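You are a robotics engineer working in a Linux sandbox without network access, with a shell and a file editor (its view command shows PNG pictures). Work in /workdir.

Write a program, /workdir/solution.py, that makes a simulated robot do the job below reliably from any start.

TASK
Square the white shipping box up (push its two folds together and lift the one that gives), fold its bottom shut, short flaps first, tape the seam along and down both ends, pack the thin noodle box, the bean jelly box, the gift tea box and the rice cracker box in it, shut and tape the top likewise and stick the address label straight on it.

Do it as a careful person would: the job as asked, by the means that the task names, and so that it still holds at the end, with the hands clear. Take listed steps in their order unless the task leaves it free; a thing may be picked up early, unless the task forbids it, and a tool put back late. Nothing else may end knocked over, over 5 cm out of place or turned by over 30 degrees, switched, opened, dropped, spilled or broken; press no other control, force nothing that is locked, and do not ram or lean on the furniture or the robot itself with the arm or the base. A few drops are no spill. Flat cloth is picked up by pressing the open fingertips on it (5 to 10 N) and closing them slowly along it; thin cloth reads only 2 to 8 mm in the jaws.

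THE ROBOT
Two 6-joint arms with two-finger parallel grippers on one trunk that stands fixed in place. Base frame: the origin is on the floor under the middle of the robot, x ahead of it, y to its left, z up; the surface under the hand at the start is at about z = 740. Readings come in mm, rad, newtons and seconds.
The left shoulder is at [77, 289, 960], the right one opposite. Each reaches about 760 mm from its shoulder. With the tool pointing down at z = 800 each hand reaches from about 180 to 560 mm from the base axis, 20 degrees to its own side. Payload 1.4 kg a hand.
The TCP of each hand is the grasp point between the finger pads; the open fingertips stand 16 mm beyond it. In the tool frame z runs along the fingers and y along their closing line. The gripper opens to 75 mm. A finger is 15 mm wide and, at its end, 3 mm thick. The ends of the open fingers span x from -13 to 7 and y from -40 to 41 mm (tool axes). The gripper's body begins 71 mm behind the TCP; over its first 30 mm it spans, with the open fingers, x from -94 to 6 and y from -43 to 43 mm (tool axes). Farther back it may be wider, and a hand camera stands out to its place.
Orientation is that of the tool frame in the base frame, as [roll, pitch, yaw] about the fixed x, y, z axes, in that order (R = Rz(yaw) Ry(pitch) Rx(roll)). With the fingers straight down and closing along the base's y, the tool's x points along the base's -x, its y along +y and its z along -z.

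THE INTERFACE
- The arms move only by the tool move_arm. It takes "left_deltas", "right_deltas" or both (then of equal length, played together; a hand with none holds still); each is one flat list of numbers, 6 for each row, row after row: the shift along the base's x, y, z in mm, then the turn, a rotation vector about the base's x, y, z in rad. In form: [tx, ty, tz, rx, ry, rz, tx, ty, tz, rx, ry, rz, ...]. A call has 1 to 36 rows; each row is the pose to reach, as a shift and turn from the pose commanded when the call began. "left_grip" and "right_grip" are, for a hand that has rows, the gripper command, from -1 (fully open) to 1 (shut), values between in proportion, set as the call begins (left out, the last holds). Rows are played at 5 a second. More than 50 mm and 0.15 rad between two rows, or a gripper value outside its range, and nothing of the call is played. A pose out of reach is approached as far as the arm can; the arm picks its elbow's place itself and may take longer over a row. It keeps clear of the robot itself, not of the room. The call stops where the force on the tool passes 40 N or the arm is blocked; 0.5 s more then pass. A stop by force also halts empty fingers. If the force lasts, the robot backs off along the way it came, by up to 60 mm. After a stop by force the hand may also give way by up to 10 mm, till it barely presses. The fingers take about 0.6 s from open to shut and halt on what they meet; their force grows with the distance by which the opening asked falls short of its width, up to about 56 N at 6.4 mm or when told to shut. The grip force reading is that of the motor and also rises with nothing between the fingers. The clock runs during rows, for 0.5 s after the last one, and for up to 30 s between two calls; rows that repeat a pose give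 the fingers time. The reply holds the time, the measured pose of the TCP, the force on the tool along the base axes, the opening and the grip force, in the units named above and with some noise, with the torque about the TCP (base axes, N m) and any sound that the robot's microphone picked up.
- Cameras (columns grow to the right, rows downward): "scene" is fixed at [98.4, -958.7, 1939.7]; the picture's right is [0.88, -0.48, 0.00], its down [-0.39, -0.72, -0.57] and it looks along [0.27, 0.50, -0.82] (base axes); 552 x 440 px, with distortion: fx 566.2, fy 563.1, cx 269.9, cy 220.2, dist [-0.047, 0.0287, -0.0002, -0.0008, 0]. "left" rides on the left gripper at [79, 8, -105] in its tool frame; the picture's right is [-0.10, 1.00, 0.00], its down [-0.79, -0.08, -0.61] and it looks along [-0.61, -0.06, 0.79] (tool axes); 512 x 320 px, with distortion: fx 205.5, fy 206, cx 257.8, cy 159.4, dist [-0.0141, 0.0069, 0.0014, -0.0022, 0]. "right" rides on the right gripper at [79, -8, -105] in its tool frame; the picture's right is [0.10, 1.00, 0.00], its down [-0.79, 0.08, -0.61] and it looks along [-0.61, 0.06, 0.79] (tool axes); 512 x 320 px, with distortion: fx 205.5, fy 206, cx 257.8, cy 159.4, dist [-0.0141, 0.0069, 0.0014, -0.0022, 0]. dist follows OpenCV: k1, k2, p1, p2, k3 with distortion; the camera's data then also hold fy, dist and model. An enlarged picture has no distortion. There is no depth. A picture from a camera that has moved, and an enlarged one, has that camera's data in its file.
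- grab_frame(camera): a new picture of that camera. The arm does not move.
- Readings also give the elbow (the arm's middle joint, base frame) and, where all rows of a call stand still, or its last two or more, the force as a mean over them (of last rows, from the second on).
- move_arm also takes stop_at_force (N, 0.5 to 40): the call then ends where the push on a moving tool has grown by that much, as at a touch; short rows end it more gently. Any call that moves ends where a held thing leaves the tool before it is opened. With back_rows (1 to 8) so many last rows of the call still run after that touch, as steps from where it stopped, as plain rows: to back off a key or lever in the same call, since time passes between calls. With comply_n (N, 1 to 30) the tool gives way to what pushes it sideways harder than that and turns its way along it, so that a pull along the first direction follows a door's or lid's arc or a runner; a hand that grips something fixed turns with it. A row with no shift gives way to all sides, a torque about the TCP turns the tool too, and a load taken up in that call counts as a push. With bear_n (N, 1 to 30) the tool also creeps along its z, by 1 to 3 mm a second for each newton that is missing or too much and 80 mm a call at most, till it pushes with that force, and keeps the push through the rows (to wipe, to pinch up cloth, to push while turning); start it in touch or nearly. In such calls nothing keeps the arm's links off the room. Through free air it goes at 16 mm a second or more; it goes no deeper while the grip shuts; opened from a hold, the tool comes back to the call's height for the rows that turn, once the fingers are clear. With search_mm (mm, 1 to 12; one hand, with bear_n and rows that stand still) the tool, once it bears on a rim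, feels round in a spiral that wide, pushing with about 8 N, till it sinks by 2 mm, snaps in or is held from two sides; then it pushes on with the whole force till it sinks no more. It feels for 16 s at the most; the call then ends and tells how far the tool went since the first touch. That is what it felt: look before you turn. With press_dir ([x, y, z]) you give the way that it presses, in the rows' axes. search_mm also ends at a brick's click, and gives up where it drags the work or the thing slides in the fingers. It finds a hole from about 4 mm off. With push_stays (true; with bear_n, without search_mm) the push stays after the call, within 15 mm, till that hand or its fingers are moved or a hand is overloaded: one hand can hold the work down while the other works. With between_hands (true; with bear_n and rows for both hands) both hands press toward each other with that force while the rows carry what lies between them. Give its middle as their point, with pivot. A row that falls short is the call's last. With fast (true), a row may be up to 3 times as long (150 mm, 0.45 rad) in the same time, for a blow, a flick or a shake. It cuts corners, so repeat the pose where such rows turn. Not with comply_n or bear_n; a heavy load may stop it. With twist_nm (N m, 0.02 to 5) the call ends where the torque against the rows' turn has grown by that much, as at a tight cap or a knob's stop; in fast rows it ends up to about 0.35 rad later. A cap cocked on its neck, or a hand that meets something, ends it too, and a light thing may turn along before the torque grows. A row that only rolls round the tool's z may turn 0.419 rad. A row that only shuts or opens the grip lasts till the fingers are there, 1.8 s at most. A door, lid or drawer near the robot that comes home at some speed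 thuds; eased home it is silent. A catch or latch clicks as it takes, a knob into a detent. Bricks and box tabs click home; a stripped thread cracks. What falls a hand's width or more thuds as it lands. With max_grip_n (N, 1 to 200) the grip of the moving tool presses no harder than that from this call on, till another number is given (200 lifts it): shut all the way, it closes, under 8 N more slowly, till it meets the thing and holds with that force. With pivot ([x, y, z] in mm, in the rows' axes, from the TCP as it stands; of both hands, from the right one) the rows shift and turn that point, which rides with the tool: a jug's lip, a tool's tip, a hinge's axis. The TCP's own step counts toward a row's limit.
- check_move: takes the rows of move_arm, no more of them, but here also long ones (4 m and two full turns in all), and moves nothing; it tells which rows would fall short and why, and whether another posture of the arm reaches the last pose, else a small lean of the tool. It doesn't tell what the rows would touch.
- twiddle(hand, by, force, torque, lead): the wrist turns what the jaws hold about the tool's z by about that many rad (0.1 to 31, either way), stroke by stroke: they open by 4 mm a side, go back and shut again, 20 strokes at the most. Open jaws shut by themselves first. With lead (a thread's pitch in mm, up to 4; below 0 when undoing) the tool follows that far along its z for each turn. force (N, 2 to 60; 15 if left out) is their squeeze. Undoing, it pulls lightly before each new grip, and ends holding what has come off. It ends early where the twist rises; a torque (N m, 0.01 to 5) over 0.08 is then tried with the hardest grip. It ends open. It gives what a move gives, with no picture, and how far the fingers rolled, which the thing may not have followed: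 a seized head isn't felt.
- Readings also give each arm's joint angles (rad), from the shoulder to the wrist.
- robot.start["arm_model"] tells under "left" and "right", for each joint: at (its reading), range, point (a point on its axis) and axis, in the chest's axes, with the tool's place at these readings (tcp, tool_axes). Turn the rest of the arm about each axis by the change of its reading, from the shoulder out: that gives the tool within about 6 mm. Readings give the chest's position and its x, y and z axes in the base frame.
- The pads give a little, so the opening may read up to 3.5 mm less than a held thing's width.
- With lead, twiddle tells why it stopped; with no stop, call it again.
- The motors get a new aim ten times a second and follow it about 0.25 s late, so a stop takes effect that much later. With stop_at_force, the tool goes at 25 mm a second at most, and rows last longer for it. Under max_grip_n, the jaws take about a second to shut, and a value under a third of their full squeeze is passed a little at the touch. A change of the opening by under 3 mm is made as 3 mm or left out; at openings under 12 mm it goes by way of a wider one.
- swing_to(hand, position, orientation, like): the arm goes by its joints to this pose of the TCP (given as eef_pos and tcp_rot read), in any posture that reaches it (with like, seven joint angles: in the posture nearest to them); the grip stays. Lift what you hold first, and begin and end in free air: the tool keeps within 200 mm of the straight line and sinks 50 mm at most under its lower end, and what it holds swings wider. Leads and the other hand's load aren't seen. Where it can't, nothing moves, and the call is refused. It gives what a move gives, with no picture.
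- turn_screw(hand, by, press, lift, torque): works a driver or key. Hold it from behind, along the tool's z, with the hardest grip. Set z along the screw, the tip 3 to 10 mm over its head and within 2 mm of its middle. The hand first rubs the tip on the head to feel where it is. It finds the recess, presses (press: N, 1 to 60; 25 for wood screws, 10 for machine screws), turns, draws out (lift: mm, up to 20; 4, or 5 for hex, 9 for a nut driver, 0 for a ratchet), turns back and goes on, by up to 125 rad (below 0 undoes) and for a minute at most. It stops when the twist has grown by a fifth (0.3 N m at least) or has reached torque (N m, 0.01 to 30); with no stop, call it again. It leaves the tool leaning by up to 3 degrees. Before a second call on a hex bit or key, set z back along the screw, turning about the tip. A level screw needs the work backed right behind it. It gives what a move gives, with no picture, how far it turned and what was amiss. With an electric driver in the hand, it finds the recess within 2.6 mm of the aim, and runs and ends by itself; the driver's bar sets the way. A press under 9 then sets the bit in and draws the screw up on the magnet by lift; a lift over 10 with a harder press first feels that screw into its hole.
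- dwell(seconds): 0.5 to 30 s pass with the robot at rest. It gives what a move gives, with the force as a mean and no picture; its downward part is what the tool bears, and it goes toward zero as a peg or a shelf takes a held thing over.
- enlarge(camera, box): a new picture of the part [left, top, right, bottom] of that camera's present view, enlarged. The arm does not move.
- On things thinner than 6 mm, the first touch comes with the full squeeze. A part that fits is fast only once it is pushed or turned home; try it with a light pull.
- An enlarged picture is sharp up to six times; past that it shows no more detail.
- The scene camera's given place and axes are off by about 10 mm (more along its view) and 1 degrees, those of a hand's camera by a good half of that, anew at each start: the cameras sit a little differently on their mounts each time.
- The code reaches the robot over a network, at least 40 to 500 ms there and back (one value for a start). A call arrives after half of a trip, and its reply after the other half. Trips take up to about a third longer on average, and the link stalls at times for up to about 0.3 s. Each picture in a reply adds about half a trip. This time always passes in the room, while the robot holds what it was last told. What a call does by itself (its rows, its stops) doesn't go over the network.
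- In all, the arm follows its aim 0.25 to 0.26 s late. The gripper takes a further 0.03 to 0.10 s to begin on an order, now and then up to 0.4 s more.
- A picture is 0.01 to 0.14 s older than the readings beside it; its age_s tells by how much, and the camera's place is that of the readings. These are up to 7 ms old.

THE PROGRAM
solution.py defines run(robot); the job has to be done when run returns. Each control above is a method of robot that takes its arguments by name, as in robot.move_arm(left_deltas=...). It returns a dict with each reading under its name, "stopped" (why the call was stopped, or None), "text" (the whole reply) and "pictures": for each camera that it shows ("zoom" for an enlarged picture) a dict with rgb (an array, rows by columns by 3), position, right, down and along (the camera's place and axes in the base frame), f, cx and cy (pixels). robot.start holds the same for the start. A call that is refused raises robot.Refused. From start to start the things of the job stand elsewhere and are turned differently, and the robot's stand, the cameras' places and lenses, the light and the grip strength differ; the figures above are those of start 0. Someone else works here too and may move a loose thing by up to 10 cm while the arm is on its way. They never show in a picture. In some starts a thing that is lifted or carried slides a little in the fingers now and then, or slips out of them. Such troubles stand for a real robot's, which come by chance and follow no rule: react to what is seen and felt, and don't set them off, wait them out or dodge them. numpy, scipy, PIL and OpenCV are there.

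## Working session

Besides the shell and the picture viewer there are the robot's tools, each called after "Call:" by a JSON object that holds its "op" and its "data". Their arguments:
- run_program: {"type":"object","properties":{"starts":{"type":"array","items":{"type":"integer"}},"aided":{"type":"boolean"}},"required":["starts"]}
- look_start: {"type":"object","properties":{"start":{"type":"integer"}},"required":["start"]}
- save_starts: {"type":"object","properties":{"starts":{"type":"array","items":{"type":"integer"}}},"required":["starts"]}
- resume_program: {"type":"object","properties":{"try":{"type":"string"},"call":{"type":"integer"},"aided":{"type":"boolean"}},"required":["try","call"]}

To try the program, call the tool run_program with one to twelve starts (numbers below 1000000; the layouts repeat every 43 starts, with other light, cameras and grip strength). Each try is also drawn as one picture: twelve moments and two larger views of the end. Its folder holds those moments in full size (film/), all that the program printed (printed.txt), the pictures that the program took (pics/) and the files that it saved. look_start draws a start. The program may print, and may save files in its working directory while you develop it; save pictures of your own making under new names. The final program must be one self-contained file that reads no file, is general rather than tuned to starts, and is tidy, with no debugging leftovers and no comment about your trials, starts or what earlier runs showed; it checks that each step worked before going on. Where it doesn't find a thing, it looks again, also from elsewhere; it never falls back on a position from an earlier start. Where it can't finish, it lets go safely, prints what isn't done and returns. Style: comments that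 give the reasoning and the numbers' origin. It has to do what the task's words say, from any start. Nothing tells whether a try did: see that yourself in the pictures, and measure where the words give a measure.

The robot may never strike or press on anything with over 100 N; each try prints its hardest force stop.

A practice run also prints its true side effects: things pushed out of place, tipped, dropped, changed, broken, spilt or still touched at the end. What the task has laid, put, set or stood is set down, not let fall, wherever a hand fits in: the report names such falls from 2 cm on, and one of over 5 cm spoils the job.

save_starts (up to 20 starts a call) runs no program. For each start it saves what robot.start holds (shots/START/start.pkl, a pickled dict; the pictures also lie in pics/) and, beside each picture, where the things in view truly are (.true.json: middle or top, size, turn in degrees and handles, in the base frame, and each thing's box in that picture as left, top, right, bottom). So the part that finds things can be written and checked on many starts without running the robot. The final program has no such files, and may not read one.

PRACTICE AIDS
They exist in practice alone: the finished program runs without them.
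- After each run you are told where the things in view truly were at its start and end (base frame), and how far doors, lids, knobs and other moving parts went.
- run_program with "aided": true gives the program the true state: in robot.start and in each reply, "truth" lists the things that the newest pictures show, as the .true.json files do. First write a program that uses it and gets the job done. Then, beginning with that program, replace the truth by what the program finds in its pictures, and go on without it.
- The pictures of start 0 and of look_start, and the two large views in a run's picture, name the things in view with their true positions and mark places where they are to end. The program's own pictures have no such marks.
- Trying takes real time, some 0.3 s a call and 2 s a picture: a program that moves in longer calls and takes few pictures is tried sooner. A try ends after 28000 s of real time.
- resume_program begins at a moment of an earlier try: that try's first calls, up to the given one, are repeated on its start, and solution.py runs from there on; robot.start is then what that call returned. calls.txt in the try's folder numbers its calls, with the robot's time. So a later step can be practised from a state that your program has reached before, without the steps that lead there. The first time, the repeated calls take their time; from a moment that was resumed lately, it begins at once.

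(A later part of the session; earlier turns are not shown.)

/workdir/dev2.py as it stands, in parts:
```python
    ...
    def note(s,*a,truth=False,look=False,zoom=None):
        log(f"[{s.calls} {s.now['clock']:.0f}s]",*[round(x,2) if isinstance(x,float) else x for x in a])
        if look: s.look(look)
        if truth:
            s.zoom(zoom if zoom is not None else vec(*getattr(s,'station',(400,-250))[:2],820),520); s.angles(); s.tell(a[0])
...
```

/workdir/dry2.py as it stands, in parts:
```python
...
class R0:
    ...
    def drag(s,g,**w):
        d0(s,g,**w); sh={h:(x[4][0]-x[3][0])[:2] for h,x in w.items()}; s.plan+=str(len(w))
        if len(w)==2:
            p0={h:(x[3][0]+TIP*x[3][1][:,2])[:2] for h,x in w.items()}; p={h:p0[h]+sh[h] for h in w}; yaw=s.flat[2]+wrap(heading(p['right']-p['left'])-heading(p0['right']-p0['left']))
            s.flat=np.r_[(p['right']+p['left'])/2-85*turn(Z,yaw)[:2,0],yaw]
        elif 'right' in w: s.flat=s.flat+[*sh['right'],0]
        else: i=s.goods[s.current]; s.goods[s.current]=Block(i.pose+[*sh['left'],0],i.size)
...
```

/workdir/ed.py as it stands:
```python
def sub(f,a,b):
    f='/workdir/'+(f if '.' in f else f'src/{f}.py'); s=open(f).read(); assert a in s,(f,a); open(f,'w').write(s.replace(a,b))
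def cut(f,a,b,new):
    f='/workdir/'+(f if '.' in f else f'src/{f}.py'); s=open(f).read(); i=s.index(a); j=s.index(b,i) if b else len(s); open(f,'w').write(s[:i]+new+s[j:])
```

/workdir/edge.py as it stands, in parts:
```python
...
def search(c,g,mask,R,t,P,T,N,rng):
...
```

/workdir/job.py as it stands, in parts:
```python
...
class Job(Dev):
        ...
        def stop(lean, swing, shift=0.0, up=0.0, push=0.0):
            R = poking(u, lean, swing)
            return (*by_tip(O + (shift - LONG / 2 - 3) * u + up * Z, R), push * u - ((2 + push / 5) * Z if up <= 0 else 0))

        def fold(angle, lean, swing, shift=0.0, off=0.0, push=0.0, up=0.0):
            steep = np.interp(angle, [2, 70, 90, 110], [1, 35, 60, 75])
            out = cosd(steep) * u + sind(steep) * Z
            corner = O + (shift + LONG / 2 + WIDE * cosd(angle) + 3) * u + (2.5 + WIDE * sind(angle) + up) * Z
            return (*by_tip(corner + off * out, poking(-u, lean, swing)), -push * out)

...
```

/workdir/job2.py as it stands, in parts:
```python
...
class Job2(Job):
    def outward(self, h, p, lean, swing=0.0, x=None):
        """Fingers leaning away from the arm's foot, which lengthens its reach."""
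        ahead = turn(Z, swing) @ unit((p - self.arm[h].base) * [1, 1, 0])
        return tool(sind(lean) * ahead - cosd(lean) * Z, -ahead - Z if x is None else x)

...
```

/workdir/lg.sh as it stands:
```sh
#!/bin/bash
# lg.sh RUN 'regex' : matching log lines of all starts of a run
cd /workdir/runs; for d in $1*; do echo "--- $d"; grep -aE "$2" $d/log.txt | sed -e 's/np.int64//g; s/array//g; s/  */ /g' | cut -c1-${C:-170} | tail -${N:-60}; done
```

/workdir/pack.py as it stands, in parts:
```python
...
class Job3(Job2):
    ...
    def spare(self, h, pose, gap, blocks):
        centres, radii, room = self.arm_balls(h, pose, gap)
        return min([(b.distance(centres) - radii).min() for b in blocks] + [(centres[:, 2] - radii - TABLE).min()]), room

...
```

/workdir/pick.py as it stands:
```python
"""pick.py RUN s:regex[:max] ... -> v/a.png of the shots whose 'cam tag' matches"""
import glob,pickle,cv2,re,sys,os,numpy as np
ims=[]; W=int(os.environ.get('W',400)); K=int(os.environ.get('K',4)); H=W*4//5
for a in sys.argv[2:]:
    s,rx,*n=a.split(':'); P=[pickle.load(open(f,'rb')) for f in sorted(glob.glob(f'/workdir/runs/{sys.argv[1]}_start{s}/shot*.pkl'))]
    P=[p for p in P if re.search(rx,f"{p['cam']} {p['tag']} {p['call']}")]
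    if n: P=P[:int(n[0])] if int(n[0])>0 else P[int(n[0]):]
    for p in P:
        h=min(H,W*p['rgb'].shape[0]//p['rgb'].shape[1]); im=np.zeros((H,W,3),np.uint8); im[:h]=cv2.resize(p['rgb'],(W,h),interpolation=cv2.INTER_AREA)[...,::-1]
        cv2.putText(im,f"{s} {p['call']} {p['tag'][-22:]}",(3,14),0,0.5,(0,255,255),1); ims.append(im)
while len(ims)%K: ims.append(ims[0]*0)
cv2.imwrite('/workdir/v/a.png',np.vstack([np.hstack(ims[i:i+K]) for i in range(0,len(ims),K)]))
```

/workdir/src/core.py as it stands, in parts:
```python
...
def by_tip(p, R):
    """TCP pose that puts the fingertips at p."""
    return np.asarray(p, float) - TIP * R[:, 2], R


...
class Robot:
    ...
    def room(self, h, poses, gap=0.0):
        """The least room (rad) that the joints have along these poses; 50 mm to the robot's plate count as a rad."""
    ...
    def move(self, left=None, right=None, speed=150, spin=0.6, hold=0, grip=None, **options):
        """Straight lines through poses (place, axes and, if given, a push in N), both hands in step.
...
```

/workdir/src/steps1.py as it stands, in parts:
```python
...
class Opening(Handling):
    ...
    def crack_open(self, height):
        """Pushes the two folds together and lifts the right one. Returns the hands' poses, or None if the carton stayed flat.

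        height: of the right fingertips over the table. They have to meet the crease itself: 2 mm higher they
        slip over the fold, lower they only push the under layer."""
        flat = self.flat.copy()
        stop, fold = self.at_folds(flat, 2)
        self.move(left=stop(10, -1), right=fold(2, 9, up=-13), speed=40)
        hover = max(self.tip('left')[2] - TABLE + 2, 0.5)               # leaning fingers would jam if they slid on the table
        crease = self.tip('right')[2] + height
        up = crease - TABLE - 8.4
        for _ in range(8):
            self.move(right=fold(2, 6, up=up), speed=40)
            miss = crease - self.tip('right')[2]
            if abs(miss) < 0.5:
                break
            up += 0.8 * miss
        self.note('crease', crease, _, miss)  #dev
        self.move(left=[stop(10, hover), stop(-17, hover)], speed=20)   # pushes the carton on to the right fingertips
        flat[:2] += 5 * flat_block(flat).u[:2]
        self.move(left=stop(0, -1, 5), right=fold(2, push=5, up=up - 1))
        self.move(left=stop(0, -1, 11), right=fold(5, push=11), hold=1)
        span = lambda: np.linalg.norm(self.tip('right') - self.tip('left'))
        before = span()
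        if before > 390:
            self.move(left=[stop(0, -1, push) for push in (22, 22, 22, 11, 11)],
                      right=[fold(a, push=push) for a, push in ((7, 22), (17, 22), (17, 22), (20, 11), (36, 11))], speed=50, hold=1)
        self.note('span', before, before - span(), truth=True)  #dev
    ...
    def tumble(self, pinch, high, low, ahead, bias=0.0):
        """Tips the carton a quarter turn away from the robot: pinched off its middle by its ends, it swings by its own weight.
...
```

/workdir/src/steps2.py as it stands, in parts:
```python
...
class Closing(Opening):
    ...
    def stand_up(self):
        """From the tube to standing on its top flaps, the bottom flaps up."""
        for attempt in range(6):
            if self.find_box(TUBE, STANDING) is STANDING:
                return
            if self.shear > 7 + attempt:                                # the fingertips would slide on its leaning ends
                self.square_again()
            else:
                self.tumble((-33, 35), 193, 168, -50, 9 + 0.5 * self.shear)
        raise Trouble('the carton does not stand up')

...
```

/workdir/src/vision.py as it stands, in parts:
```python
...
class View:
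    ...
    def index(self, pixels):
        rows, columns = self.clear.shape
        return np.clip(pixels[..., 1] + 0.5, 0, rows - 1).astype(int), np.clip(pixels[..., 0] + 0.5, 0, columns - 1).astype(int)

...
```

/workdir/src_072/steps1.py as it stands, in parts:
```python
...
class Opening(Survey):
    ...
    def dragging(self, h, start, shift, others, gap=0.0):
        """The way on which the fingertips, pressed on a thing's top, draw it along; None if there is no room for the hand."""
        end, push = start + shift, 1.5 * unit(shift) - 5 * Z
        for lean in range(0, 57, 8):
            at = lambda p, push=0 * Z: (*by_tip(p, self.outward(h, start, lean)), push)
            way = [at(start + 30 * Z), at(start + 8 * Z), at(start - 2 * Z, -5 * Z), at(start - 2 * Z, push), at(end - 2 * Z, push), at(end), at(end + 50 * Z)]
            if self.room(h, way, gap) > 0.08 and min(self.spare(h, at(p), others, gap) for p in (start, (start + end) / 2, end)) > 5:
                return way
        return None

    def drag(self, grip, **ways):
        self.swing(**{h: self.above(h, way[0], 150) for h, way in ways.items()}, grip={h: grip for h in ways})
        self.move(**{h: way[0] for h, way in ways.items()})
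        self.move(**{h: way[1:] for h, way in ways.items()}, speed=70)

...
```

```bash
cd /workdir && python3 - <<'E'
from ed import *
cut('steps0',"        end, push = start + shift,","    def drag(self",'''        end = start + shift + np.clip(shift / 2, -10, 10)               # the thing trails the soft arm by that much
        push = 1.5 * shift / max(np.linalg.norm(shift), 1) - 5 * Z
        for lean in range(0, 41, 8):                                    # fingers that lean further slide on the card
            at = lambda p, push=0 * Z: (*by_tip(p, self.outward(h, start, lean)), push)
            way = [at(start + 30 * Z), at(start + 8 * Z), at(start - 2 * Z, -5 * Z), at(start - 2 * Z, push), at(end - 2 * Z, push), at(end), at(end + 50 * Z)]
            if self.room(h, way, gap) > 0.08 and min(self.spare(h, at(p), others, gap) for p in (start, (start + end) / 2, end)) > 5:
                return way
        return None

''')
sub('steps1',"        hover = max(self.tip('left')[2] - TABLE + 2, 0.5)               # leaning fingers would jam if they slid on the table\n        crease = self.tip('right')[2] + height\n",
"        table, crease = self.tip('left')[2], self.tip('right')[2] + height\n")
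sub('steps1',"        self.move(left=[stop(10, hover), stop(-17, hover)], speed=20)   # pushes the carton on to the right fingertips\n",
"""        # The left fingers push the carton on to the right ones. On the table they would jam, and 5 mm over it they climb the fold.
        for hover in (2, 0.5, -1):
            self.move(left=[stop(off, table + hover - TABLE)[:2] for off in (10, -17)], speed=20)
            self.note('slid', hover, self.tip('left')[2] - table)  #dev
            if self.tip('left')[2] < table + 5:
                break
            self.move(left=[stop(-17, 16), stop(10, 16), stop(10, -1)], speed=40)
""")
E
C=250 N=8 ./lg.sh 103 MOVED
```

```text
--- 103_start118
[500 897s] MOVED [('thin noodle box', ([669.1, 54.3, -1.9]), ([628.5, 87.3, -2.6]))]
--- 103_start122
--- 103_start126
[594 1184s] MOVED [('bean jelly box', ([393.2, 151.6, 11.1]), ([392.6, 179.4, 11.7]))]
[622 1234s] MOVED [('bean jelly box', ([392.6, 179.4, 11.7]), ([393.7, 151.3, 11.2]))]
[640 1264s] MOVED [('bean jelly box', ([393.7, 151.3, 11.2]), ([392.5, 178.8, 11.7]))]
[647 1282s] MOVED [('bean jelly box', ([392.5, 178.8, 11.7]), ([393.5, 151.3, 10.9]))]
[664 1312s] MOVED [('bean jelly box', ([393.5, 151.3, 10.9]), ([392.6, 179.2, 11.8]))]
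[693 1364s] MOVED [('bean jelly box', ([392.6, 179.2, 11.8]), ([393.8, 150.7, 10.9]))]
[700 1381s] MOVED [('bean jelly box', ([393.8, 150.7, 10.9]), ([392.4, 179.3, 11.6]))]
[750 1478s] MOVED [('bean jelly box', ([392.4, 179.3, 11.6]), ([393.1, 150.6, 10.8]))]
--- 103_start75
--- 103_start79
[86 166s] MOVED [('gift tea box', ([316.1, 34.6, 175.9]), ([311.7, 33.4, -5.8]))]
[102 195s] MOVED [('gift tea box', ([311.7, 33.4, -5.8]), ([311.9, 33.1, 173.7]))]
[155 289s] MOVED [('gift tea box', ([311.9, 33.1, 173.7]), ([311.8, 33.2, -6.1]))]
--- 103_start83
[177 345s] MOVED [('gift tea box', ([400., 230., 0.]), ([407.5, 227.7, 178.8]))]
[205 407s] MOVED [('gift tea box', ([407.5, 227.7, 178.8]), ([407.6, 227.8, -0.9]))]
```

```bash
cd /workdir && sed -n '/== 3/,/== 4/p' runs/103_start122/log.txt | grep -av "true box\|\] box\|\] top\|\] pinch" | sed 's/  */ /g' | cut -c1-200 | head -70
```

```text
== 3 standing it up
 ang backB=-0 backT=0 backW=87 frontB=0 frontT=0 rightB=0 rightT=-0 rightW=93 ('box', [410.0, -265.0, 742.0], -87.0, 0)
[105 218s] find the carton (array([ 392. , -283.7, -89.1, -3. ]), 225, 421, 61)
[105 218s] tumble {'left': (38, 0), 'right': (38, 35)}
 ang backB=-0 backW=79 frontB=0 leftB=2 leftT=0 leftW=101 rightB=0 rightT=-0 rightW=101 ('box', [409.0, -270.0, 742.0], -87.0, 0)
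 ang backB=-0 backW=46 frontB=1 leftB=2 leftT=0 leftW=134 rightB=0 rightT=-0 rightW=134 ('box', [378.0, -290.0, 830.0], -96.0, 33)
 ang backB=0 backT=0 backW=87 frontB=1 frontT=0 rightB=0 rightT=-0 rightW=93 ('box', [411.0, -314.0, 742.0], -88.0, 0)
[121 244s] find the carton (array([ 391.6, -333.1, -89.6, -3.4]), 212, 398, 56)
[121 244s] tumble {'left': (38, 0), 'right': (38, 35)}
 ang backW=85 frontB=1 frontT=0 leftB=2 leftT=-0 leftW=95 rightB=0 rightT=-0 rightW=95 ('box', [411.0, -317.0, 743.0], -88.0, 0)
 ang backB=0 backT=0 backW=92 leftB=2 leftT=0 leftW=88 rightB=-0 rightT=-0 rightW=88 ('box', [387.0, -291.0, 742.0], -89.0, 0)
 ang backB=0 backT=0 backW=107 frontB=1 frontT=1 rightB=-0 rightT=-0 rightW=73 ('box', [387.0, -291.0, 742.0], -89.0, 0)
[138 272s] find the carton (array([ 368.6, -308.4, -90.7, 16.1]), 223, 386, 70)
[147 301s] over
 ang backB=0 backT=1 backW=45 frontB=1 frontT=1 leftW=135 rightB=-0 rightT=-0 rightW=135 ('box', [388.0, -290.0, 742.0], -90.0, 0)
 ang backB=0 backT=1 backW=86 frontB=1 frontT=1 rightB=-0 rightT=-0 rightW=94 ('box', [389.0, -289.0, 742.0], -90.0, 0)
[154 310s] find the carton (array([ 370. , -307.4, -91.9, -4.3]), 207, 390, 55)
[154 310s] tumble {'left': (38, 0), 'right': (38, 35)}
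 ang backW=87 frontB=1 frontT=1 leftB=2 leftT=1 leftW=93 rightB=-0 rightT=-0 rightW=93 ('box', [389.0, -291.0, 742.0], -90.0, 0)
 ang backB=0 backT=1 backW=91 leftB=2 leftT=1 leftW=89 rightB=-0 rightT=-0 rightW=89 ('box', [378.0, -295.0, 742.0], -93.0, 0)
 ang backB=0 backT=1 backW=105 frontB=0 frontT=1 rightB=-0 rightT=-0 rightW=75 ('box', [378.0, -295.0, 742.0], -93.0, 0)
[171 338s] find the carton (array([ 358.9, -312.3, -94.7, 14. ]), 208, 367, 64)
[180 367s] over
 ang backB=0 backT=1 backW=45 frontB=0 frontT=1 leftW=135 rightB=-0 rightT=-0 rightW=135 ('box', [377.0, -297.0, 742.0], -93.0, 0)
 ang backB=0 backT=1 backW=86 frontB=0 frontT=1 rightB=-0 rightT=-0 rightW=94 ('box', [377.0, -297.0, 742.0], -93.0, 0)
[187 377s] find the carton (array([ 357.8, -316.3, -94.9, -5.1]), 179, 375, 32)
[187 377s] tumble {'left': (38, 0), 'right': (38, 35)}
 ang backB=0 backW=83 frontB=0 leftB=2 leftT=1 leftW=97 rightB=-0 rightT=-0 rightW=97 ('box', [377.0, -302.0, 742.0], -92.0, 0)
 ang backB=0 backT=1 backW=87 leftB=2 leftT=1 leftW=93 rightB=-0 rightT=-0 rightW=93 ('box', [377.0, -310.0, 742.0], -92.0, 0)
FAILED Trouble('the carton does not stand up') attempt:312 stand_up:336
[201 409s] end
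 ang backB=0 backT=1 backW=103 frontB=0 frontT=1 rightB=-0 rightT=-0 rightW=77 ('box', [378.0, -310.0, 742.0], -92.0, 0)
 ang backB=0 backT=1 backW=103 frontB=0 leftB=2 leftW=77 rightB=-0 rightT=-0 rightW=77 ('box', [378.0, -310.0, 742.0], -92.0, 0)
[207 411s] find the carton (array([ 358.5, -327.7, -93.8, 12.1]), 203, 363, 62)
[216 440s] over
 ang backB=0 backT=1 backW=45 frontB=0 frontT=1 leftW=135 rightB=-0 rightT=-0 rightW=135 ('box', [375.0, -320.0, 742.0], -92.0, 0)
 ang backB=0 backT=1 backW=86 frontB=0 frontT=1 leftW=94 rightB=-0 rightT=-0 rightW=94 ('box', [375.0, -320.0, 742.0], -92.0, 0)
[223 449s] find the carton (array([ 355.4, -338.4, -94. , -4.4]), 196, 366, 53)
[223 449s] tumble {'left': (38, 0), 'right': (38, 35)}
 ang backB=0 backT=1 backW=85 frontB=0 leftB=2 leftT=1 leftW=95 rightB=-0 rightT=-0 rightW=95 ('box', [376.0, -323.0, 743.0], -92.0, 0)
 ang backB=0 backT=1 backW=91 leftB=2 leftT=1 leftW=89 rightB=-0 rightT=-0 rightW=89 ('box', [364.0, -305.0, 742.0], -98.0, 0)
 ang backB=0 backT=1 backW=105 frontB=1 frontT=1 rightB=-0 rightT=-0 rightW=75 ('box', [364.0, -305.0, 742.0], -98.0, 0)
[238 476s] find the carton (array([ 343.7, -322.4, -100.4, 13.9]), 200, 351, 61)
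[247 522s] over
 ang backB=0 backT=1 backW=45 frontB=1 frontT=1 leftW=135 rightB=-0 rightT=-0 rightW=135 ('box', [362.0, -311.0, 742.0], -98.0, 0)
 ang backB=0 backT=1 backW=86 frontB=1 frontT=1 leftW=94 rightB=-0 rightT=-0 rightW=94 ('box', [362.0, -311.0, 742.0], -98.0, 0)
[254 532s] find the carton (array([ 341.6, -329.9, -100.3, -4.9]), 202, 357, 61)
[254 532s] tumble {'left': (38, 0), 'right': (54, 35)}
 ~ right hand out of reach, approached as far as the arm can: row 5 (row 5: the arm would meet the robot's body; short by 8.0 mm and 0.052 rad) call 261
 ang backB=0 backW=91 frontB=1 frontT=1 leftB=2 leftT=1 leftW=89 rightB=-0 rightT=-0 rightW=89 ('box', [363.0, -314.0, 742.0], -98.0, 0)
 ang backW=84 frontB=1 frontT=1 leftB=2 leftT=1 leftW=96 rightB=-0 rightT=-0 rightW=96 ('box', [331.0, -273.0, 897.0], -93.0, 97)
 ang backB=0 backT=1 backW=79 frontB=1 frontT=1 rightB=-0 rightT=-0 rightW=101 ('box', [289.0, -259.0, 876.0], -111.0, 90)
[273 562s] find the carton (array([ 358. , -288.2, -110.4, -7.3]), 134, 263, 21)
## checkpoint s3 call 273 t 561.8
== 4 setting it straight
```

```bash
cd /workdir && N=40 ./lg.sh 103 'checkpoint s[0-9]' | sed 's/## checkpoint//; s/call [0-9]* t//' | tr '\n' ' ' | sed 's/---/\n/g'; echo; awk '$1>=106 && $1<=134' runs/103_start122/moves.txt | sed 's/  */ /g' | cut -c1-230; echo; awk '/tumble/' runs/103_start79/moves.txt | head -9 | sed 's/  */ /g' | cut -c1-230; W=400 K=4 python3 pick.py 103_start122 's:tumble:8'
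```

```text
 103_start118  s0  88.2  s1  166.4  s2  231.7  s3  274.6  s4  274.6  s5  348.6  s6  618.9  s7  666.4  s8  966.0  s9  966.0  s10  1038.2  s11  1284.4  s12  1384.6  s13  1419.1  s14  1441.0 
 103_start122  s0  97.1  s1  148.5  s2  217.8  s3  561.8  s4  613.8  s5  691.0  s6  971.0  s7  1024.4  s8  1251.6  s9  1251.6  s10  1329.5  s11  1590.5  s12  1697.2  s13  1734.5  s14  1757.5 
 103_start126  s0  99.9  s1  185.8 
 103_start75  s0  90.4  s1  171.2  s2  238.4  s3  268.5  s4  268.5  s5  343.1  s6  591.3  s7  641.6  s8  944.0  s9  944.0  s10  1017.6  s11  1284.0  s12  1383.0  s13  1418.1  s14  1440.9 
 103_start79  s0  113.2  s1  147.1  s2  401.9  s3  445.9  s4  445.9  s5  543.5  s6  1043.3  s7  1115.7  s8  1351.4  s9  1351.4  s10  1429.4  s11  1705.8  s12  1810.6  s13  1846.6  s14  1870.3 
 103_start83  s0  87.8  s1  166.6  s2  482.9  s3  507.6  s4  507.6  s5  581.2  s6  837.7  s7  885.8  s8  1175.2  s9  1175.2  s10  1247.2  s11  1504.3  s12  1597.8  s13  1632.9  s14  1653.8 
106 223.5 tumble:242 l tip=[ 354.8 -109.6 938.6] d=[-1.6 0.8 1.9] F=[-1.8 0.9 1.4] g=0.0 r tip=[ 360.8 -457.9 944.8] d=[-0.8 0.3 1. ] F=[-1.1 0.6 -1.4] g=0.0 
107 225.4 tumble:243 l tip=[ 358.1 -145.6 774. ] d=[1. 1.2 2.3] F=[-6.3 4.6 1.8] g=0.0 r tip=[ 361.5 -424. 780.2] d=[ 0.5 -1.9 2. ] F=[-2.6 4.1 2.1] g=0.0 
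108 226.3 tumble:244 l tip=[ 357.1 -148.6 773.7] d=[ 1.9 -1. 5.1] F=[ 3.4 -2.3 -1.1] g=0.0 r tip=[ 361.5 -421.3 778.5] d=[ 1. -0.7 1.2] F=[-1.3 1.7 -0.8] g=0.0 
109 227.2 tumble:244 l tip=[ 357.7 -146.7 771.7] d=[ 2. -2.1 5.5] F=[0. 1.1 1. ] g=0.0 
110 228.7 tumble:245 l tip=[ 358. -158.3 768.9] d=[ 0.1 7.5 -1.6] F=[-3. 4.1 1.7] g=0.0 r tip=[ 364. -410.5 777.1] d=[ 3. -8.2 -1.2] F=[ 2.5 -5.1 -1.6] g=0.0 
111 230.5 tumble:246 l tip=[ 356.6 -161. 770.3] d=[ -0.8 38.2 -34. ] F=[-4.8 11.7 1.1] g=0.0 r tip=[ 359.6 -406.8 778. ] d=[ 15.4 -40.8 -10.1] F=[ 3.1 -10. -1.7] g=0.0 
113 235.5 tumble:248 l tip=[ 345. -187.6 941.4] d=[ 2.4 7.4 -12.3] F=[ 1.2 0.3 -0.7] g=0.0 r tip=[ 341.4 -375.6 946.5] d=[ 0.3 -4.2 -5.4] F=[ 1.2 -1.3 -1.2] g=0.0 
115 237.5 tumble:250 l tip=[ 344.3 -188.1 926. ] d=[ 1.4 6.5 -3.7] F=[ 6.5 -4.7 0.6] g=0.0 r tip=[ 341.8 -376.2 926.1] d=[ 0.3 -3.5 0.5] F=[ 1.9 -4.2 0.9] g=0.0 
116 239.6 tumble:251 l tip=[ 349.9 -131.5 902.1] d=[-0. -0.6 -2.5] F=[ 3.7 -3.3 0.6] g=0.0 r tip=[ 349.9 -437. 913.9] d=[-0.3 1.7 1.8] F=[-4.6 6.6 -1.2] g=0.0 
117 240.7 tumble:252 l tip=[ 350.7 -111.7 931.9] d=[ 0.8 -0.3 -4.3] F=[-1.2 0.4 -1.7] g=0.0 r tip=[ 350.1 -456.4 944.2] d=[0. 2.1 0.7] F=[-4.4 7.4 -2.4] g=0.0 
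118 244.4 rest:72 l tip=[ 335.5 327. 1116.1] d=[ 3. -0.7 2.3] F=[ 0.5 -0.1 1. ] g=0.0 r tip=[ 342.2 -553.5 1023. ] d=[ 0.2 1.2 -0.4] F=[ 2. -0.7 1.1] g=0.0 
122 250.3 tumble:242 l tip=[ 356.3 -156.5 934.1] d=[-1.5 2.7 -1.7] F=[-8.9 7.4 -2.4] g=0.0 r tip=[ 359.2 -508.5 945.1] d=[-0.8 -1.3 1.4] F=[-1. 1.1 -0.5] g=0.0 
123 252.2 tumble:243 l tip=[ 356.3 -194.9 772.2] d=[-1.6 0.7 0.7] F=[-5.1 5.4 2.1] g=0.0 r tip=[ 359.7 -472.4 781.5] d=[-0. -1.5 3.1] F=[ 0.9 -3.3 -0.3] g=0.0 
124 253.1 tumble:244 l tip=[ 358.8 -196.9 773.3] d=[-0.3 -0.8 2.6] F=[-1.2 1.7 1.6] g=0.0 r tip=[ 358.3 -471.7 778.5] d=[-0.5 -1.5 3.2] F=[-0.3 0.1 1.8] g=0.0 
125 254.0 tumble:244 l tip=[ 357.7 -195.6 770.5] d=[-0. -1.2 1.6] F=[ 1.1 -1.1 0.2] g=0.0 r tip=[ 358.9 -469.8 778.2] d=[-1.5 -0.2 2.1] F=[-0.7 0. 0.3] g=0.0 
126 254.9 tumble:244 r tip=[ 360.6 -471.2 778.1] d=[-0.5 -0.4 1.2] F=[-2.5 2.2 0.4] g=0.0 
127 256.6 tumble:245 l tip=[ 358.3 -207.8 769.5] d=[ 0.6 7.6 -1. ] F=[-2.8 6.2 0.5] g=0.0 r tip=[ 362.5 -459.2 777.1] d=[ 3.1 -8.2 -1. ] F=[ 3.6 -6.8 -2.2] g=0.0 
128 258.3 tumble:246 l tip=[ 357. -209.6 769.9] d=[ 3.6 39.3 -35.8] F=[-7.3 15.4 1.9] g=0.0 r tip=[ 359.2 -456.1 777.1] d=[ 13.6 -44.2 -10.6] F=[-1.2 -4.7 1.4] g=0.0 
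130 263.5 tumble:248 l tip=[ 340.8 -194.6 943.7] d=[-1. 0.4 -9.9] F=[-0.1 -0.6 -1. ] g=0.0 r tip=[ 339. -373.5 948.3] d=[-2.7 -1.9 -3.3] F=[-0.7 0.2 -0.4] g=0.0 
132 265.5 tumble:250 l tip=[ 340.6 -196.8 932. ] d=[-1.7 -2.4 2.6] F=[-0.4 0.6 -1.6] g=0.0 r tip=[ 340. -372.6 926.1] d=[-1.1 -0.4 0.6] F=[ 1.2 -1.3 0.9] g=0.0 
133 267.6 tumble:251 l tip=[ 348.3 -131.7 901.9] d=[-2.6 -0.7 -2.3] F=[ 7.1 -6.5 -0.1] g=0.0 r tip=[ 349.6 -435.9 912.2] d=[-0.3 3.2 0.6] F=[-2.1 2.8 -1.2] g=0.0 
134 268.8 tumble:252 l tip=[ 349.1 -112.2 932.2] d=[-1.5 -1.3 -4.4] F=[-1. 0.1 -1.4] g=0.0 r tip=[ 350.9 -457.5 945.6] d=[0.8 1.5 2. ] F=[ 1.7 -3.7 0.5] g=0.0 

211 424.8 tumble:242 l tip=[ 348.7 -129.5 935.2] d=[-0.7 2.6 -0.8] F=[-2.8 2.7 0.3] g=0.0 r tip=[ 358.1 -479.9 944.6] d=[-0.9 -0.5 0.9] F=[-1.8 2.4 -0.6] g=0.0 
212 426.7 tumble:243 l tip=[ 349.8 -165.4 770.2] d=[-0.5 2.3 -0.9] F=[-0.7 1.5 2.3] g=0.0 r tip=[ 357.2 -446. 781.4] d=[-0.6 -2.2 2.8] F=[-0.4 0.3 1. ] g=0.0 
213 427.5 tumble:244 l tip=[ 351.8 -168. 772.1] d=[ 0.8 2.2 -0.7] F=[-2.6 3.1 0.3] g=0.0 r tip=[ 357.4 -442.6 778.4] d=[-1.2 -1.7 2.1] F=[-2.9 3.1 1.5] g=0.0 
214 428.3 tumble:244 l tip=[ 351.1 -169.5 772.1] d=[1.8 0.1 1. ] F=[ 0.4 -0.4 1. ] g=0.0 
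215 429.2 tumble:244 l tip=[ 352. -168.9 772.5] d=[ 3.6 -0.4 1.7] F=[-3.2 2. 0.7] g=0.0 
216 430.6 tumble:245 l tip=[ 352.1 -182.7 772. ] d=[1.2 5.3 0.8] F=[-5.5 6.5 0. ] g=0.0 r tip=[ 358.6 -430.8 776.8] d=[ 1.3 -7.2 -1.8] F=[ 2.5 -3.6 -0.1] g=0.0 
217 432.3 tumble:246 l tip=[ 351.8 -184.7 772.9] d=[ 1. 36.8 -34. ] F=[-3.5 11.1 0.2] g=0.0 r tip=[ 355.9 -428.4 777.4] d=[ 14.4 -42.1 -10.8] F=[ 0. -7.9 0.3] g=0.0 
219 437.1 tumble:248 l tip=[ 326.7 -180.5 920.2] d=[ 2.1 34.2 -33.9] F=[ 0.1 7.3 -1.3] g=0.0 r tip=[ 328.3 -423.9 934.7] d=[ 7.8 -32.8 -15.6] F=[-0.1 -7.7 -0.2] g=0.0 
221 439.0 tumble:250 l tip=[ 327.8 -186.6 913.9] d=[ 2.3 27. -16.3] F=[3. 4. 3.3] g=0.0 r tip=[ 331.6 -430.6 916.6] d=[ 11.3 -38.6 -6.5] F=[ 0.1 -9.2 2.9] g=0.0 Traceback (most recent call last):
  File "/workdir/pick.py", line 12, in <module>
    cv2.imwrite('/workdir/v/a.png',np.vstack([np.hstack(ims[i:i+K]) for i in range(0,len(ims),K)]))
                                   ~~~~~~~~~^^^^^^^^^^^^^^^^^^^^^^^^^^^^^^^^^^^^^^^^^^^^^^^^^^^^^^
    return _nx.concatenate(arrs, 0, dtype=dtype, casting=casting)
           ~~~~~~~~~~~~~~~^^^^^^^^^^^^^^^^^^^^^^^^^^^^^^^^^^^^^^^
ValueError: need at least one array to concatenate
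```

View /workdir/v/a.png

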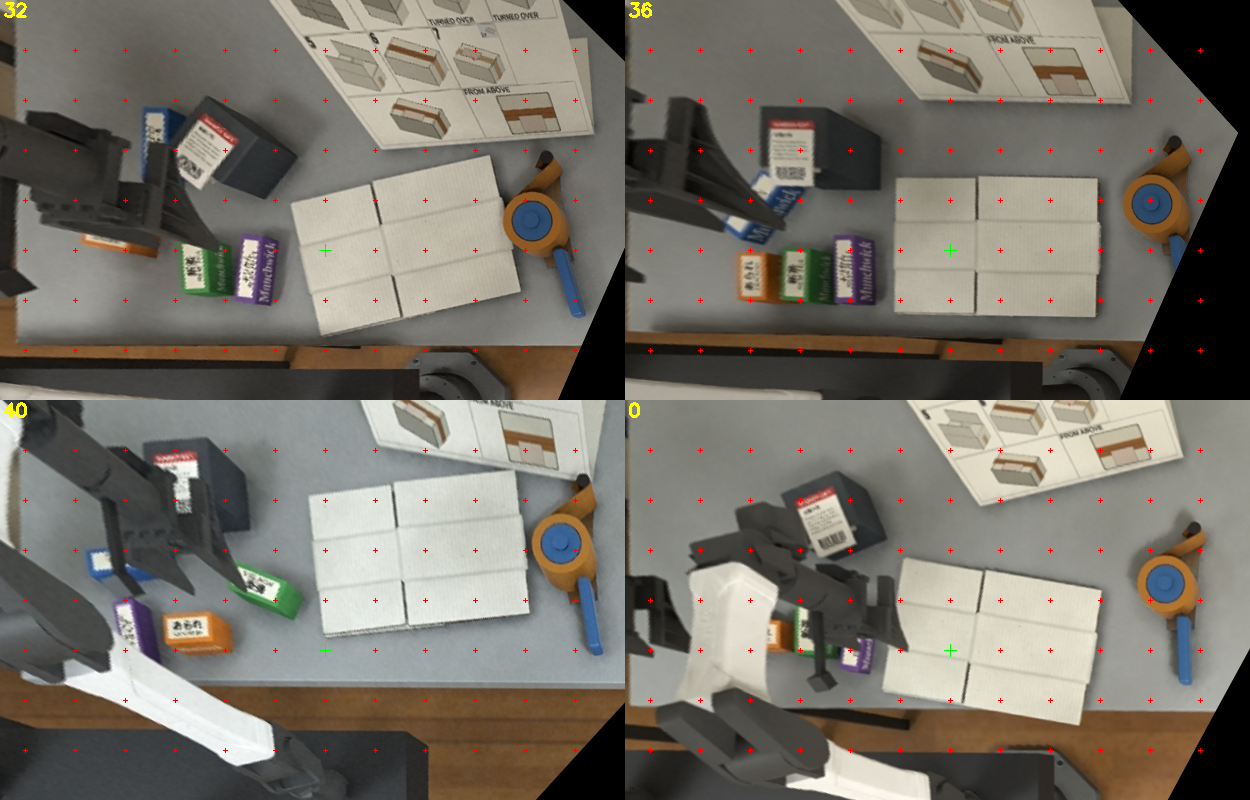

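```bash
cd /workdir && cat > t_tu.py <<'E'
import glob,re,sys,numpy as np
num=lambda s:np.array([float(x) for x in s.replace(',',' ').split()])
P=lambda l,h:(lambda m:m and (num(m[1]),num(m[2])))(re.search(h+r' tip=\[(.*?)\] d=\[(.*?)\]',l))
for d in sorted(sum([glob.glob(f'/workdir/runs/{p}*') for p in sys.argv[1:]],[])):
    try: M=open(d+'/moves.txt').readlines(); T=open(d+'/log.txt',errors='ignore').read()
    except OSError: continue
    if '== 3' not in T: continue
    C=[l for l in M if 'crack_open' in l]; f=[l for l in C if l.split()[2]==C[0].split()[2]][-1] if C else None
    z=(P(f,'l')[0][2],P(f,'r')[0][2]) if f else (740,740)
    T=T[T.index('== 3'):]; T=T[:T.index('== 4')] if '== 4' in T else T; L=T.split('\n'); out=[]; calls={int(l.split()[0]):l for l in M}
    W=lambda l:180-int(re.search(r'backW=(\d+)',l)[1]) if 'backW' in l else int(re.search(r'(?:left|right)W=(\d+)',l)[1])
    for i,l in enumerate(L):
        m=re.search(r'find the carton \(array\(\[(.*?)\]',l)
        if m: p=num(m[1]); w0=next(W(x) for x in L[i::-1] if ' ang ' in x)
        if l.endswith('] pinch'):
            c=int(l[1:].split()[0]); mv=calls[c]; dz=P(mv,'r')[0][2]-P(mv,'l')[0][2]; w1=W(L[i+1])
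        if l.endswith('] top'):
            c=int(l[1:].split()[0]); mv=calls[c]; ok=np.linalg.norm(P(mv,'r')[0]-P(mv,'l')[0])>225
            out.append(f"({p[0]:.0f},{p[1]:.0f}) sh{p[3]:.0f} W{w0}>{w1}>{W(L[i+1])} dz{dz:.0f}/{dz+z[0]-z[1]:.0f}/top{P(mv,'r')[0][2]-P(mv,'l')[0][2]:.0f} {'ok' if ok else 'FAIL'}")
    print(d.split('/')[-1],' | '.join(out))
E
python3 t_tu.py 088 091 097 103; sed -n '/== 5/,/== 7/p' runs/103_start79/log.txt | grep -av "true \|\] box\| ang \|brown\|gun\|last look" | sed 's/  */ /g; s/array//; s/np.//g' | cut -c1-140 | head -60
```

```text
091_start100 (432,-256) sh-3 W93>92>93 dz5/2/top15 ok
091_start102 (429,-225) sh-3 W92>92>99 dz6/4/top11 ok
091_start103 (413,-230) sh-3 W92>92>92 dz5/4/top13 ok
091_start104 (403,-232) sh-3 W92>92>93 dz6/4/top11 ok
091_start86 (400,-243) sh-2 W93>92>92 dz6/5/top11 ok
091_start87 (406,-234) sh-2 W92>92>92 dz4/3/top11 ok
091_start90 (423,-289) sh-2 W93>92>92 dz6/0/top14 ok
091_start93 (414,-297) sh-3 W92>92>92 dz5/-0/top9 ok
091_start94 (407,-261) sh-2 W92>101>131 dz6/7/top8 FAIL | (398,-257) sh-1 W90>102>132 dz9/10/top9 FAIL | (397,-272) sh-3 W92>96>101 dz6/7/top16 ok
091_start96 (402,-258) sh-3 W93>91>90 dz4/2/top10 ok
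091_start97 (388,-271) sh-2 W92>93>93 dz5/4/top14 ok
091_start98 (406,-235) sh-3 W93>93>94 dz8/5/top15 ok
097_start106 (396,-249) sh-2 W92>92>96 dz6/4/top14 ok
097_start107 (426,-237) sh-2 W93>92>92 dz6/4/top12 ok
097_start108 (406,-234) sh-3 W92>92>92 dz7/6/top10 ok
097_start110 (408,-291) sh-2 W92>92>91 dz6/4/top12 ok
097_start111 (395,-230) sh-2 W93>92>92 dz7/4/top12 ok
097_start114 (400,-235) sh-3 W93>92>94 dz4/2/top13 ok
097_start115 (392,-231) sh-2 W93>92>93 dz7/5/top11 ok
097_start134 (439,-255) sh-2 W92>92>92 dz5/6/top9 ok
097_start147 (400,-236) sh-2 W92>95>107 dz7/5/top12 ok
097_start152 (403,-232) sh-3 W93>93>93 dz7/4/top13 ok
097_start155 (393,-243) sh-3 W92>92>91 dz6/3/top12 ok
097_start159 (436,-261) sh-3 W93>92>91 dz6/2/top9 ok
103_start118 (386,-319) sh-3 W92>91>90 dz5/-1/top12 ok
103_start122 (392,-284) sh-3 W93>101>134 dz8/7/top5 FAIL | (392,-333) sh-3 W93>95>88 dz7/7/top5 FAIL | (370,-307) sh-4 W94>93>89 dz6/5/top2 FAIL | (358,-316) sh-5 W94>97>93 dz6/6/top4 FAIL | (355,-338) sh-4 W94>95>89 dz7/6/top6 FAIL | (342,-330) sh-5 W94>89>96 dz2/2/top12 ok
103_start75 (390,-319) sh-3 W92>91>91 dz5/1/top18 ok
103_start79 (387,-305) sh-3 W92>91>91 dz4/0/top14 ok
103_start83 (451,-238) sh-3 W92>92>93 dz5/4/top12 ok
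== 5 folding the bottom shut
[239 488s] bridge 4.5 [-17.9 6.6 -22. ]
[243 493s] long flap -1 2.7 [1.3 0.9 0.3]
[244 496s] bent [-0. 0.5 2.4]
[256 522s] long flap 1 2.7 [0.8 0.9 2.8]
[257 525s] bent [ 1.3 -0.1 1.7]
## checkpoint s5 call 265 t 543.5
== 6 taping the bottom
[268 544s] find the carton (([ 383. , -303.2, -87.2, 0. ]), 92, 283, -9)
[270 544s] strip False False False False
## checkpoint strip189_271 call 271 t 543.5
[278 576s] pressed 1.96 -4.76
 ~ heard: rip call 294
 ~ heard: rip call 297
[310 653s] find the carton (([ 214. , -341.6, -83.4, 0. ]), 40, 121, 4)
[310 653s] turn_by -6.64 [40, 0]
[316 677s] find the carton (([ 463.3, -280.6, -91.1, 0. ]), 119, 292, 10)
[316 677s] turn_by 1.14 [40, 10]
[322 699s] find the carton (([ 386.3, -303.4, -90.3, 0. ]), 84, 283, -14)
[325 708s] find the carton (([ 386.2, -303.7, -90.3, 0. ]), 82, 283, -16)
[340 736s] find the carton (([ 385.2, -302.7, -90.7, 0. ]), 228, 705, -22)
[342 736s] strip False False False False
## checkpoint strip189_343 call 343 t 736.0
[350 792s] pressed 1.14 -4.94
 ~ heard: rip, rip call 371
 ~ heard: rip, rip, rip call 372
 ~ heard: rip, rip, rip call 375
 ~ heard: snap call 377
[388 874s] find the carton (([ 387. , -301.6, -90.1, 0. ]), 159, 388, 30)
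[390 874s] strip True True False False
## checkpoint strip189_391 call 391 t 874.5
[394 874s] find the carton (([ 387.1, -301.7, 90. , 0. ]), 159, 387, 28)
[394 874s] turn_by -34.99 [50, 0]
[400 906s] find the carton (([ 378.6, -312.4, 54.8, 0. ]), 166, 274, 53)
[400 906s] turn_by -89.76 [50, 10]
[406 925s] find the carton (([ 381.3, -309.1, -32.7, 0. ]), 144, 303, 29)
[406 925s] turn_by -57.3 [40, 10]
[412 945s] find the carton (([ 373.1, -304.5, -88.4, 0. ]), 154, 386, 27)
[414 945s] strip False True True True
## checkpoint strip189_415 call 415 t 945.1
 ~ heard: rip, rip, rip call 438
 ~ heard: rip, rip call 439
 ~ heard: rip, rip, rip call 442
 ~ heard: snap call 444
[455 1043s] find the carton (([ 376.9, -301.6, -87.3, 0. ]), 149, 387, 16)
[457 1043s] strip True True True True
## checkpoint strip189_458 call 458 t 1043.3
## checkpoint s6 call 458 t 1043.3
== 7 turning the box over
```

```bash
cd /workdir && python3 - <<'E'
from ed import *
sub('steps1',"        table, crease = self.tip('left')[2], self.tip('right')[2] + height\n","        table, crease = self.tip('left')[2], self.tip('right')[2] + height\n        self.uneven = self.tip('right')[2] - table                      # how much higher the right arm reads than the left one\n")
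sub('steps2',"                self.tumble((-33, 35), 193, 168, -50, 9 + 0.5 * self.shear)\n","                self.tumble((-33, 35), 193, 168, -50, self.uneven + 0.5 * self.shear + next(biases))\n")
sub('steps2','''the bottom flaps up."""\n''','''the bottom flaps up."""\n        biases = cycle((5, 2.5, 7))                                     # about 4 mm off either way, the pinch shears the tube\n''')
E
awk '/^\[27[0-9]|^\[2[89][0-9]|^\[30|^\[310|true|heard/' runs/103_start79/log.txt | sed -n '/^\[278/,/^\[310.*find/p' | sed 's/  */ /g' | cut -c1-200;  awk '$1>=286 && $1<=302' runs/103_start79/moves.txt | sed 's/  */ /g' | cut -c1-200; cat pick.py; for s in 75 79 83 118 122; do echo $s $(sed -n '/== 6/,/== 7/p;/== 11/,/== 12/p' runs/103_start$s/log.txt | grep -a "find the carton" | sed 's/.*\]), //; s/, /\//g; s/)//'); done
```

```text
[278 576s] pressed 1.96 -4.76
[280 582s] find the tape gun (array([ 254.6, -759.7, -3.8, 0. ]), 47, 50, 32)
[283 585s] last look [-0.9 -0.2 0.5] 27 45 [-0.9 -0.2 0.5] 0
[287 597s] gun up
 true gun ([430, -588, 1002], 80, 95) expected [ 395.2 -600.4 1003.5] gap 21.7
 ~ heard: rip call 294
 ~ heard: rip call 297
[307 653s] box
[310 653s] find the carton (array([ 214. , -341.6, -83.4, 0. ]), 40, 121, 4)
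286 591.5 fetch_gun:223 r tip=[ 206. -774.9 897. ] d=[ -9.4 4.4 -29. ] F=[-0.9 10.6 -7.3] g=21.7 
287 596.9 stroke:236 r tip=[ 411.4 -604.5 1054.4] d=[ -2.1 -6. -25.7] F=[ 1.1 -3. -3. ] g=21.7 
290 598.8 stroke:239 r tip=[ 409.3 -563.2 1036. ] d=[ -3.6 -3.8 -21.6] F=[ 1.7 -9.4 -1.9] g=21.7 
291 599.6 stroke:240 r tip=[ 410.7 -561.7 1035.8] d=[ -3.1 -3.5 -21.4] F=[ 1.8 -8.4 -2.5] g=21.7 
292 600.9 stroke:241 r tip=[ 408.1 -547.2 1036.4] d=[ -4. -3.2 -21.3] F=[ 0.1 -3.9 -3. ] g=21.7 
293 605.9 stroke:243 r tip=[ 407.7 -537.2 1108.7] d=[ -1.9 -4.4 -21.5] F=[-0.3 3.4 -6.1] g=21.7 
294 613.2 stroke:244 r tip=[ 399.9 -359.4 1129.2] d=[ 2.2 -2.8 14.8] F=[ 0.8 -2.1 3.8] g=21.7 
295 617.0 stroke:245 l tip=[375.2 -85.1 985. ] d=[ 2.5 -1.6 0.2] F=[ 5.5 -3.8 1.5] g=38.0 
296 620.3 rest:72 l tip=[ 333.2 326. 1111.9] d=[ 1.2 -0.6 -1.8] F=[ 0.4 0.3 -1.6] g=0.0 
297 623.9 stroke:247 r tip=[ 392.5 -244.6 1127.5] d=[ 1.9 -0.9 20. ] F=[ 0.5 -1.5 1.8] g=21.7 
298 628.2 stroke:248 r tip=[ 399.1 -350.4 1070.9] d=[-3.1 3.8 0.6] F=[ 0.3 1.8 -0.9] g=21.7 
299 632.8 stroke:249 r tip=[ 411.8 -600.4 1165.9] d=[ -0.3 -3.5 -23.2] F=[ 0.3 -1.6 -3.7] g=21.7 
300 638.7 bring_gun:214 r tip=[ 207.2 -771.9 905.8] d=[-11.2 1.8 -19.3] F=[ 1.4 -5.3 -1.9] g=21.7 
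301 640.3 lay_gun:218 r tip=[ 206.3 -773.1 781.1] d=[-11.8 5.9 -19.9] F=[-1.2 -1.5 -2.1] g=21.7 
302 641.1 lay_gun:219 r tip=[ 208.8 -769.5 778.2] d=[-11.8 3.7 -16.5] F=[-1.4 3.9 -3.2] g=21.7 
"""pick.py RUN s:regex[:max] ... -> v/a.png of the shots whose 'cam tag' matches"""
import glob,pickle,cv2,re,sys,os,numpy as np
ims=[]; W=int(os.environ.get('W',400)); K=int(os.environ.get('K',4)); H=W*4//5
for a in sys.argv[2:]:
    s,rx,*n=a.split(':'); P=[pickle.load(open(f,'rb')) for f in sorted(glob.glob(f'/workdir/runs/{sys.argv[1]}_start{s}/shot*.pkl'))]
    P=[p for p in P if re.search(rx,f"{p['cam']} {p['tag']} {p['call']}")]
    if n: P=P[:int(n[0])] if int(n[0])>0 else P[int(n[0]):]
    for p in P:
        h=min(H,W*p['rgb'].shape[0]//p['rgb'].shape[1]); im=np.zeros((H,W,3),np.uint8); im[:h]=cv2.resize(p['rgb'],(W,h),interpolation=cv2.INTER_AREA)[...,::-1]
        cv2.putText(im,f"{s} {p['call']} {p['tag'][-22:]}",(3,14),0,0.5,(0,255,255),1); ims.append(im)
while len(ims)%K: ims.append(ims[0]*0)
cv2.imwrite('/workdir/v/a.png',np.vstack([np.hstack(ims[i:i+K]) for i in range(0,len(ims),K)]))
75 142/269/34 201/374/56 191/375/52 142/292/38 130/291/20 198/372/63 185/374/52 112/232/31 141/232/59 140/232/58 105/193/45 100/197/34 143/232/59 140/233/52 140/232/59
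79 92/283/-9 40/121/4 119/292/10 84/283/-14 82/283/-16 228/705/-22 159/388/30 159/387/28 166/274/53 144/303/29 154/386/27 149/387/16 90/244/11 114/247/31 116/247/31 111/190/51 119/204/49 122/246/40 113/248/30 113/246/31
83 190/396/32 209/396/54 210/396/54 187/308/54 184/328/59 200/396/53 196/396/50 202/396/48 128/256/38 152/256/63 154/256/63 165/256/85 143/222/68 157/256/67 155/256/65 160/256/69
118 128/281/18 110/273/14 174/379/43 173/379/44 138/299/34 146/310/26 181/377/51 174/378/46 66/133/23 148/237/66 145/237/65 119/198/56 116/203/44 146/237/62 141/238/55
122 162/292/47 215/396/63 209/396/58 195/308/73 195/311/73 214/396/59 165/314/45 215/396/64 119/256/36 146/256/59 147/256/60 161/250/79 134/214/60 154/256/63 140/256/53
```

```bash
cd /workdir && W=512 K=3 python3 pick.py 103 '79: (266|267|268|288|289|308|309|310|315)$'; for s in 75 118 122; do awk '/stroke:24[1348]/' runs/103_start$s/moves.txt | head -4 | sed 's/  */ /g' | cut -c1-200; done;  awk '/stroke:24[1348]/' runs/103_start79/moves.txt | sed -n 5,8p | sed 's/  */ /g' | cut -c1-200; N=4 ./lg.sh 103 'true gun.*expected \['
```

```text
212 395.0 stroke:241 r tip=[ 402.1 -548.9 1035.5] d=[ -2.5 -2.6 -22.7] F=[ 0.7 -3.1 -2.8] g=21.9 
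213 400.1 stroke:243 r tip=[ 401.6 -538.8 1109.7] d=[ -1.2 -4. -21.6] F=[-0.8 2.9 -5.6] g=21.9 
214 407.3 stroke:244 r tip=[ 402.5 -359.7 1128.3] d=[ 3.4 -3.5 16.9] F=[ 1.9 -2.9 5.5] g=21.9 
218 422.1 stroke:248 r tip=[ 400.9 -351. 1068.7] d=[-2.3 3.8 1. ] F=[1.6 0.6 1.4] g=21.9 
214 421.7 stroke:241 r tip=[ 398.7 -548.5 1036.4] d=[ -3.3 -2.6 -21.5] F=[ 2.3 -4.8 -2.3] g=21.9 
215 426.7 stroke:243 r tip=[ 398.1 -537.1 1110.6] d=[ -1.3 -3. -20.3] F=[ 1.8 -4.8 -0.8] g=21.9 
216 434.0 stroke:244 r tip=[ 396.3 -358.4 1125.7] d=[ 2.4 -2.3 13.5] F=[-1.2 -1.6 0.4] g=21.9 
220 448.7 stroke:248 r tip=[ 396.1 -349.3 1068.1] d=[-2.1 5. -1.1] F=[-0.3 0.6 0.6] g=21.9 
362 749.2 stroke:241 r tip=[ 421.5 -524.4 1036.2] d=[ -2.5 -1.9 -22.1] F=[ 1.2 -3.9 -2. ] g=21.8 
363 754.3 stroke:243 r tip=[ 420.2 -515.9 1109.3] d=[ -1.1 -4.6 -21.9] F=[-2.2 5.3 -8.6] g=21.8 
364 761.6 stroke:244 r tip=[ 416.1 -337.6 1127.5] d=[ 3.9 -3.4 16. ] F=[ 0.6 -1.5 3.1] g=21.8 
368 777.0 stroke:248 r tip=[ 415.1 -328.3 1069.8] d=[-1.6 3.5 2.2] F=[1.3 0.3 1.6] g=21.8 
370 822.3 stroke:241 r tip=[ 396.4 -548.2 1036.8] d=[ -3.6 -2.8 -20.8] F=[ 1.4 -2.3 -3.8] g=21.7 
371 827.4 stroke:243 r tip=[ 396.5 -537.9 1110.7] d=[ -1.7 -4.1 -19.5] F=[ 2.9 -7.5 -0.9] g=21.7 
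372 834.7 stroke:244 r tip=[ 397.3 -359.3 1127. ] d=[ 1.2 -2.3 14.5] F=[-2.8 -1.4 -1.6] g=21.7 
376 849.9 stroke:248 r tip=[ 397.8 -350.2 1069.5] d=[-2.6 4.5 0.4] F=[-0.3 -0.1 2.4] g=21.7 
--- 103_start118
 true gun ([406, -604, 1004], 89, 91) expected [ 384.1 -601.7 1006.1] gap 21.9
 true gun ([417, -604, 1004], 91, 91) expected [ 393.6 -602.4 1006. ] gap 21.9
 true gun ([404, -603, 920], 89, 91) expected [ 379.9 -602. 922. ] gap 21.9
 true gun ([391, -602, 920], 84, 91) expected [ 367.2 -599.8 921.5] gap 21.9
--- 103_start122
 true gun ([435, -563, 1003], 93, 90) expected [ 406.9 -578.6 1004.4] gap 21.8
 true gun ([445, -565, 1002], 98, 90) expected [ 419.4 -581.8 1004.3] gap 21.8
 true gun ([418, -570, 920], 89, 90) expected [ 389.6 -585.7 920.6] gap 21.8
 true gun ([426, -568, 921], 87, 91) expected [ 397. -582.9 922. ] gap 21.8
--- 103_start126
--- 103_start75
 true gun ([406, -604, 1002], 89, 91) expected [ 384.8 -602.8 1005.5] gap 21.9
 true gun ([420, -602, 1004], 86, 93) expected [ 394.3 -600.8 1005.6] gap 21.9
 true gun ([391, -602, 919], 87, 90) expected [ 370.7 -600.7 921.9] gap 21.9
 true gun ([379, -599, 916], 82, 91) expected [ 358.5 -599. 920.2] gap 21.9
--- 103_start79
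 true gun ([408, -590, 1004], 90, 90) expected [ 380. -600.6 1006.2] gap 21.7
 true gun ([408, -591, 1003], 93, 90) expected [ 379.4 -602. 1005.2] gap 21.7
 true gun ([399, -586, 920], 91, 91) expected [ 370.2 -599. 920.6] gap 21.7
 true gun ([382, -588, 919], 84, 90) expected [ 353. -599.2 921.2] gap 21.7
--- 103_start83
 true gun ([427, -530, 1005], 88, 90) expected [ 433.8 -530.8 1006.1] gap 21.8
 true gun ([427, -530, 1005], 93, 90) expected [ 434.7 -529.3 1005.2] gap 21.8
 true gun ([421, -533, 920], 88, 90) expected [ 427.7 -532.7 920.4] gap 21.8
 true gun ([425, -530, 921], 87, 90) expected [ 429. -531.6 921. ] gap 21.8
```

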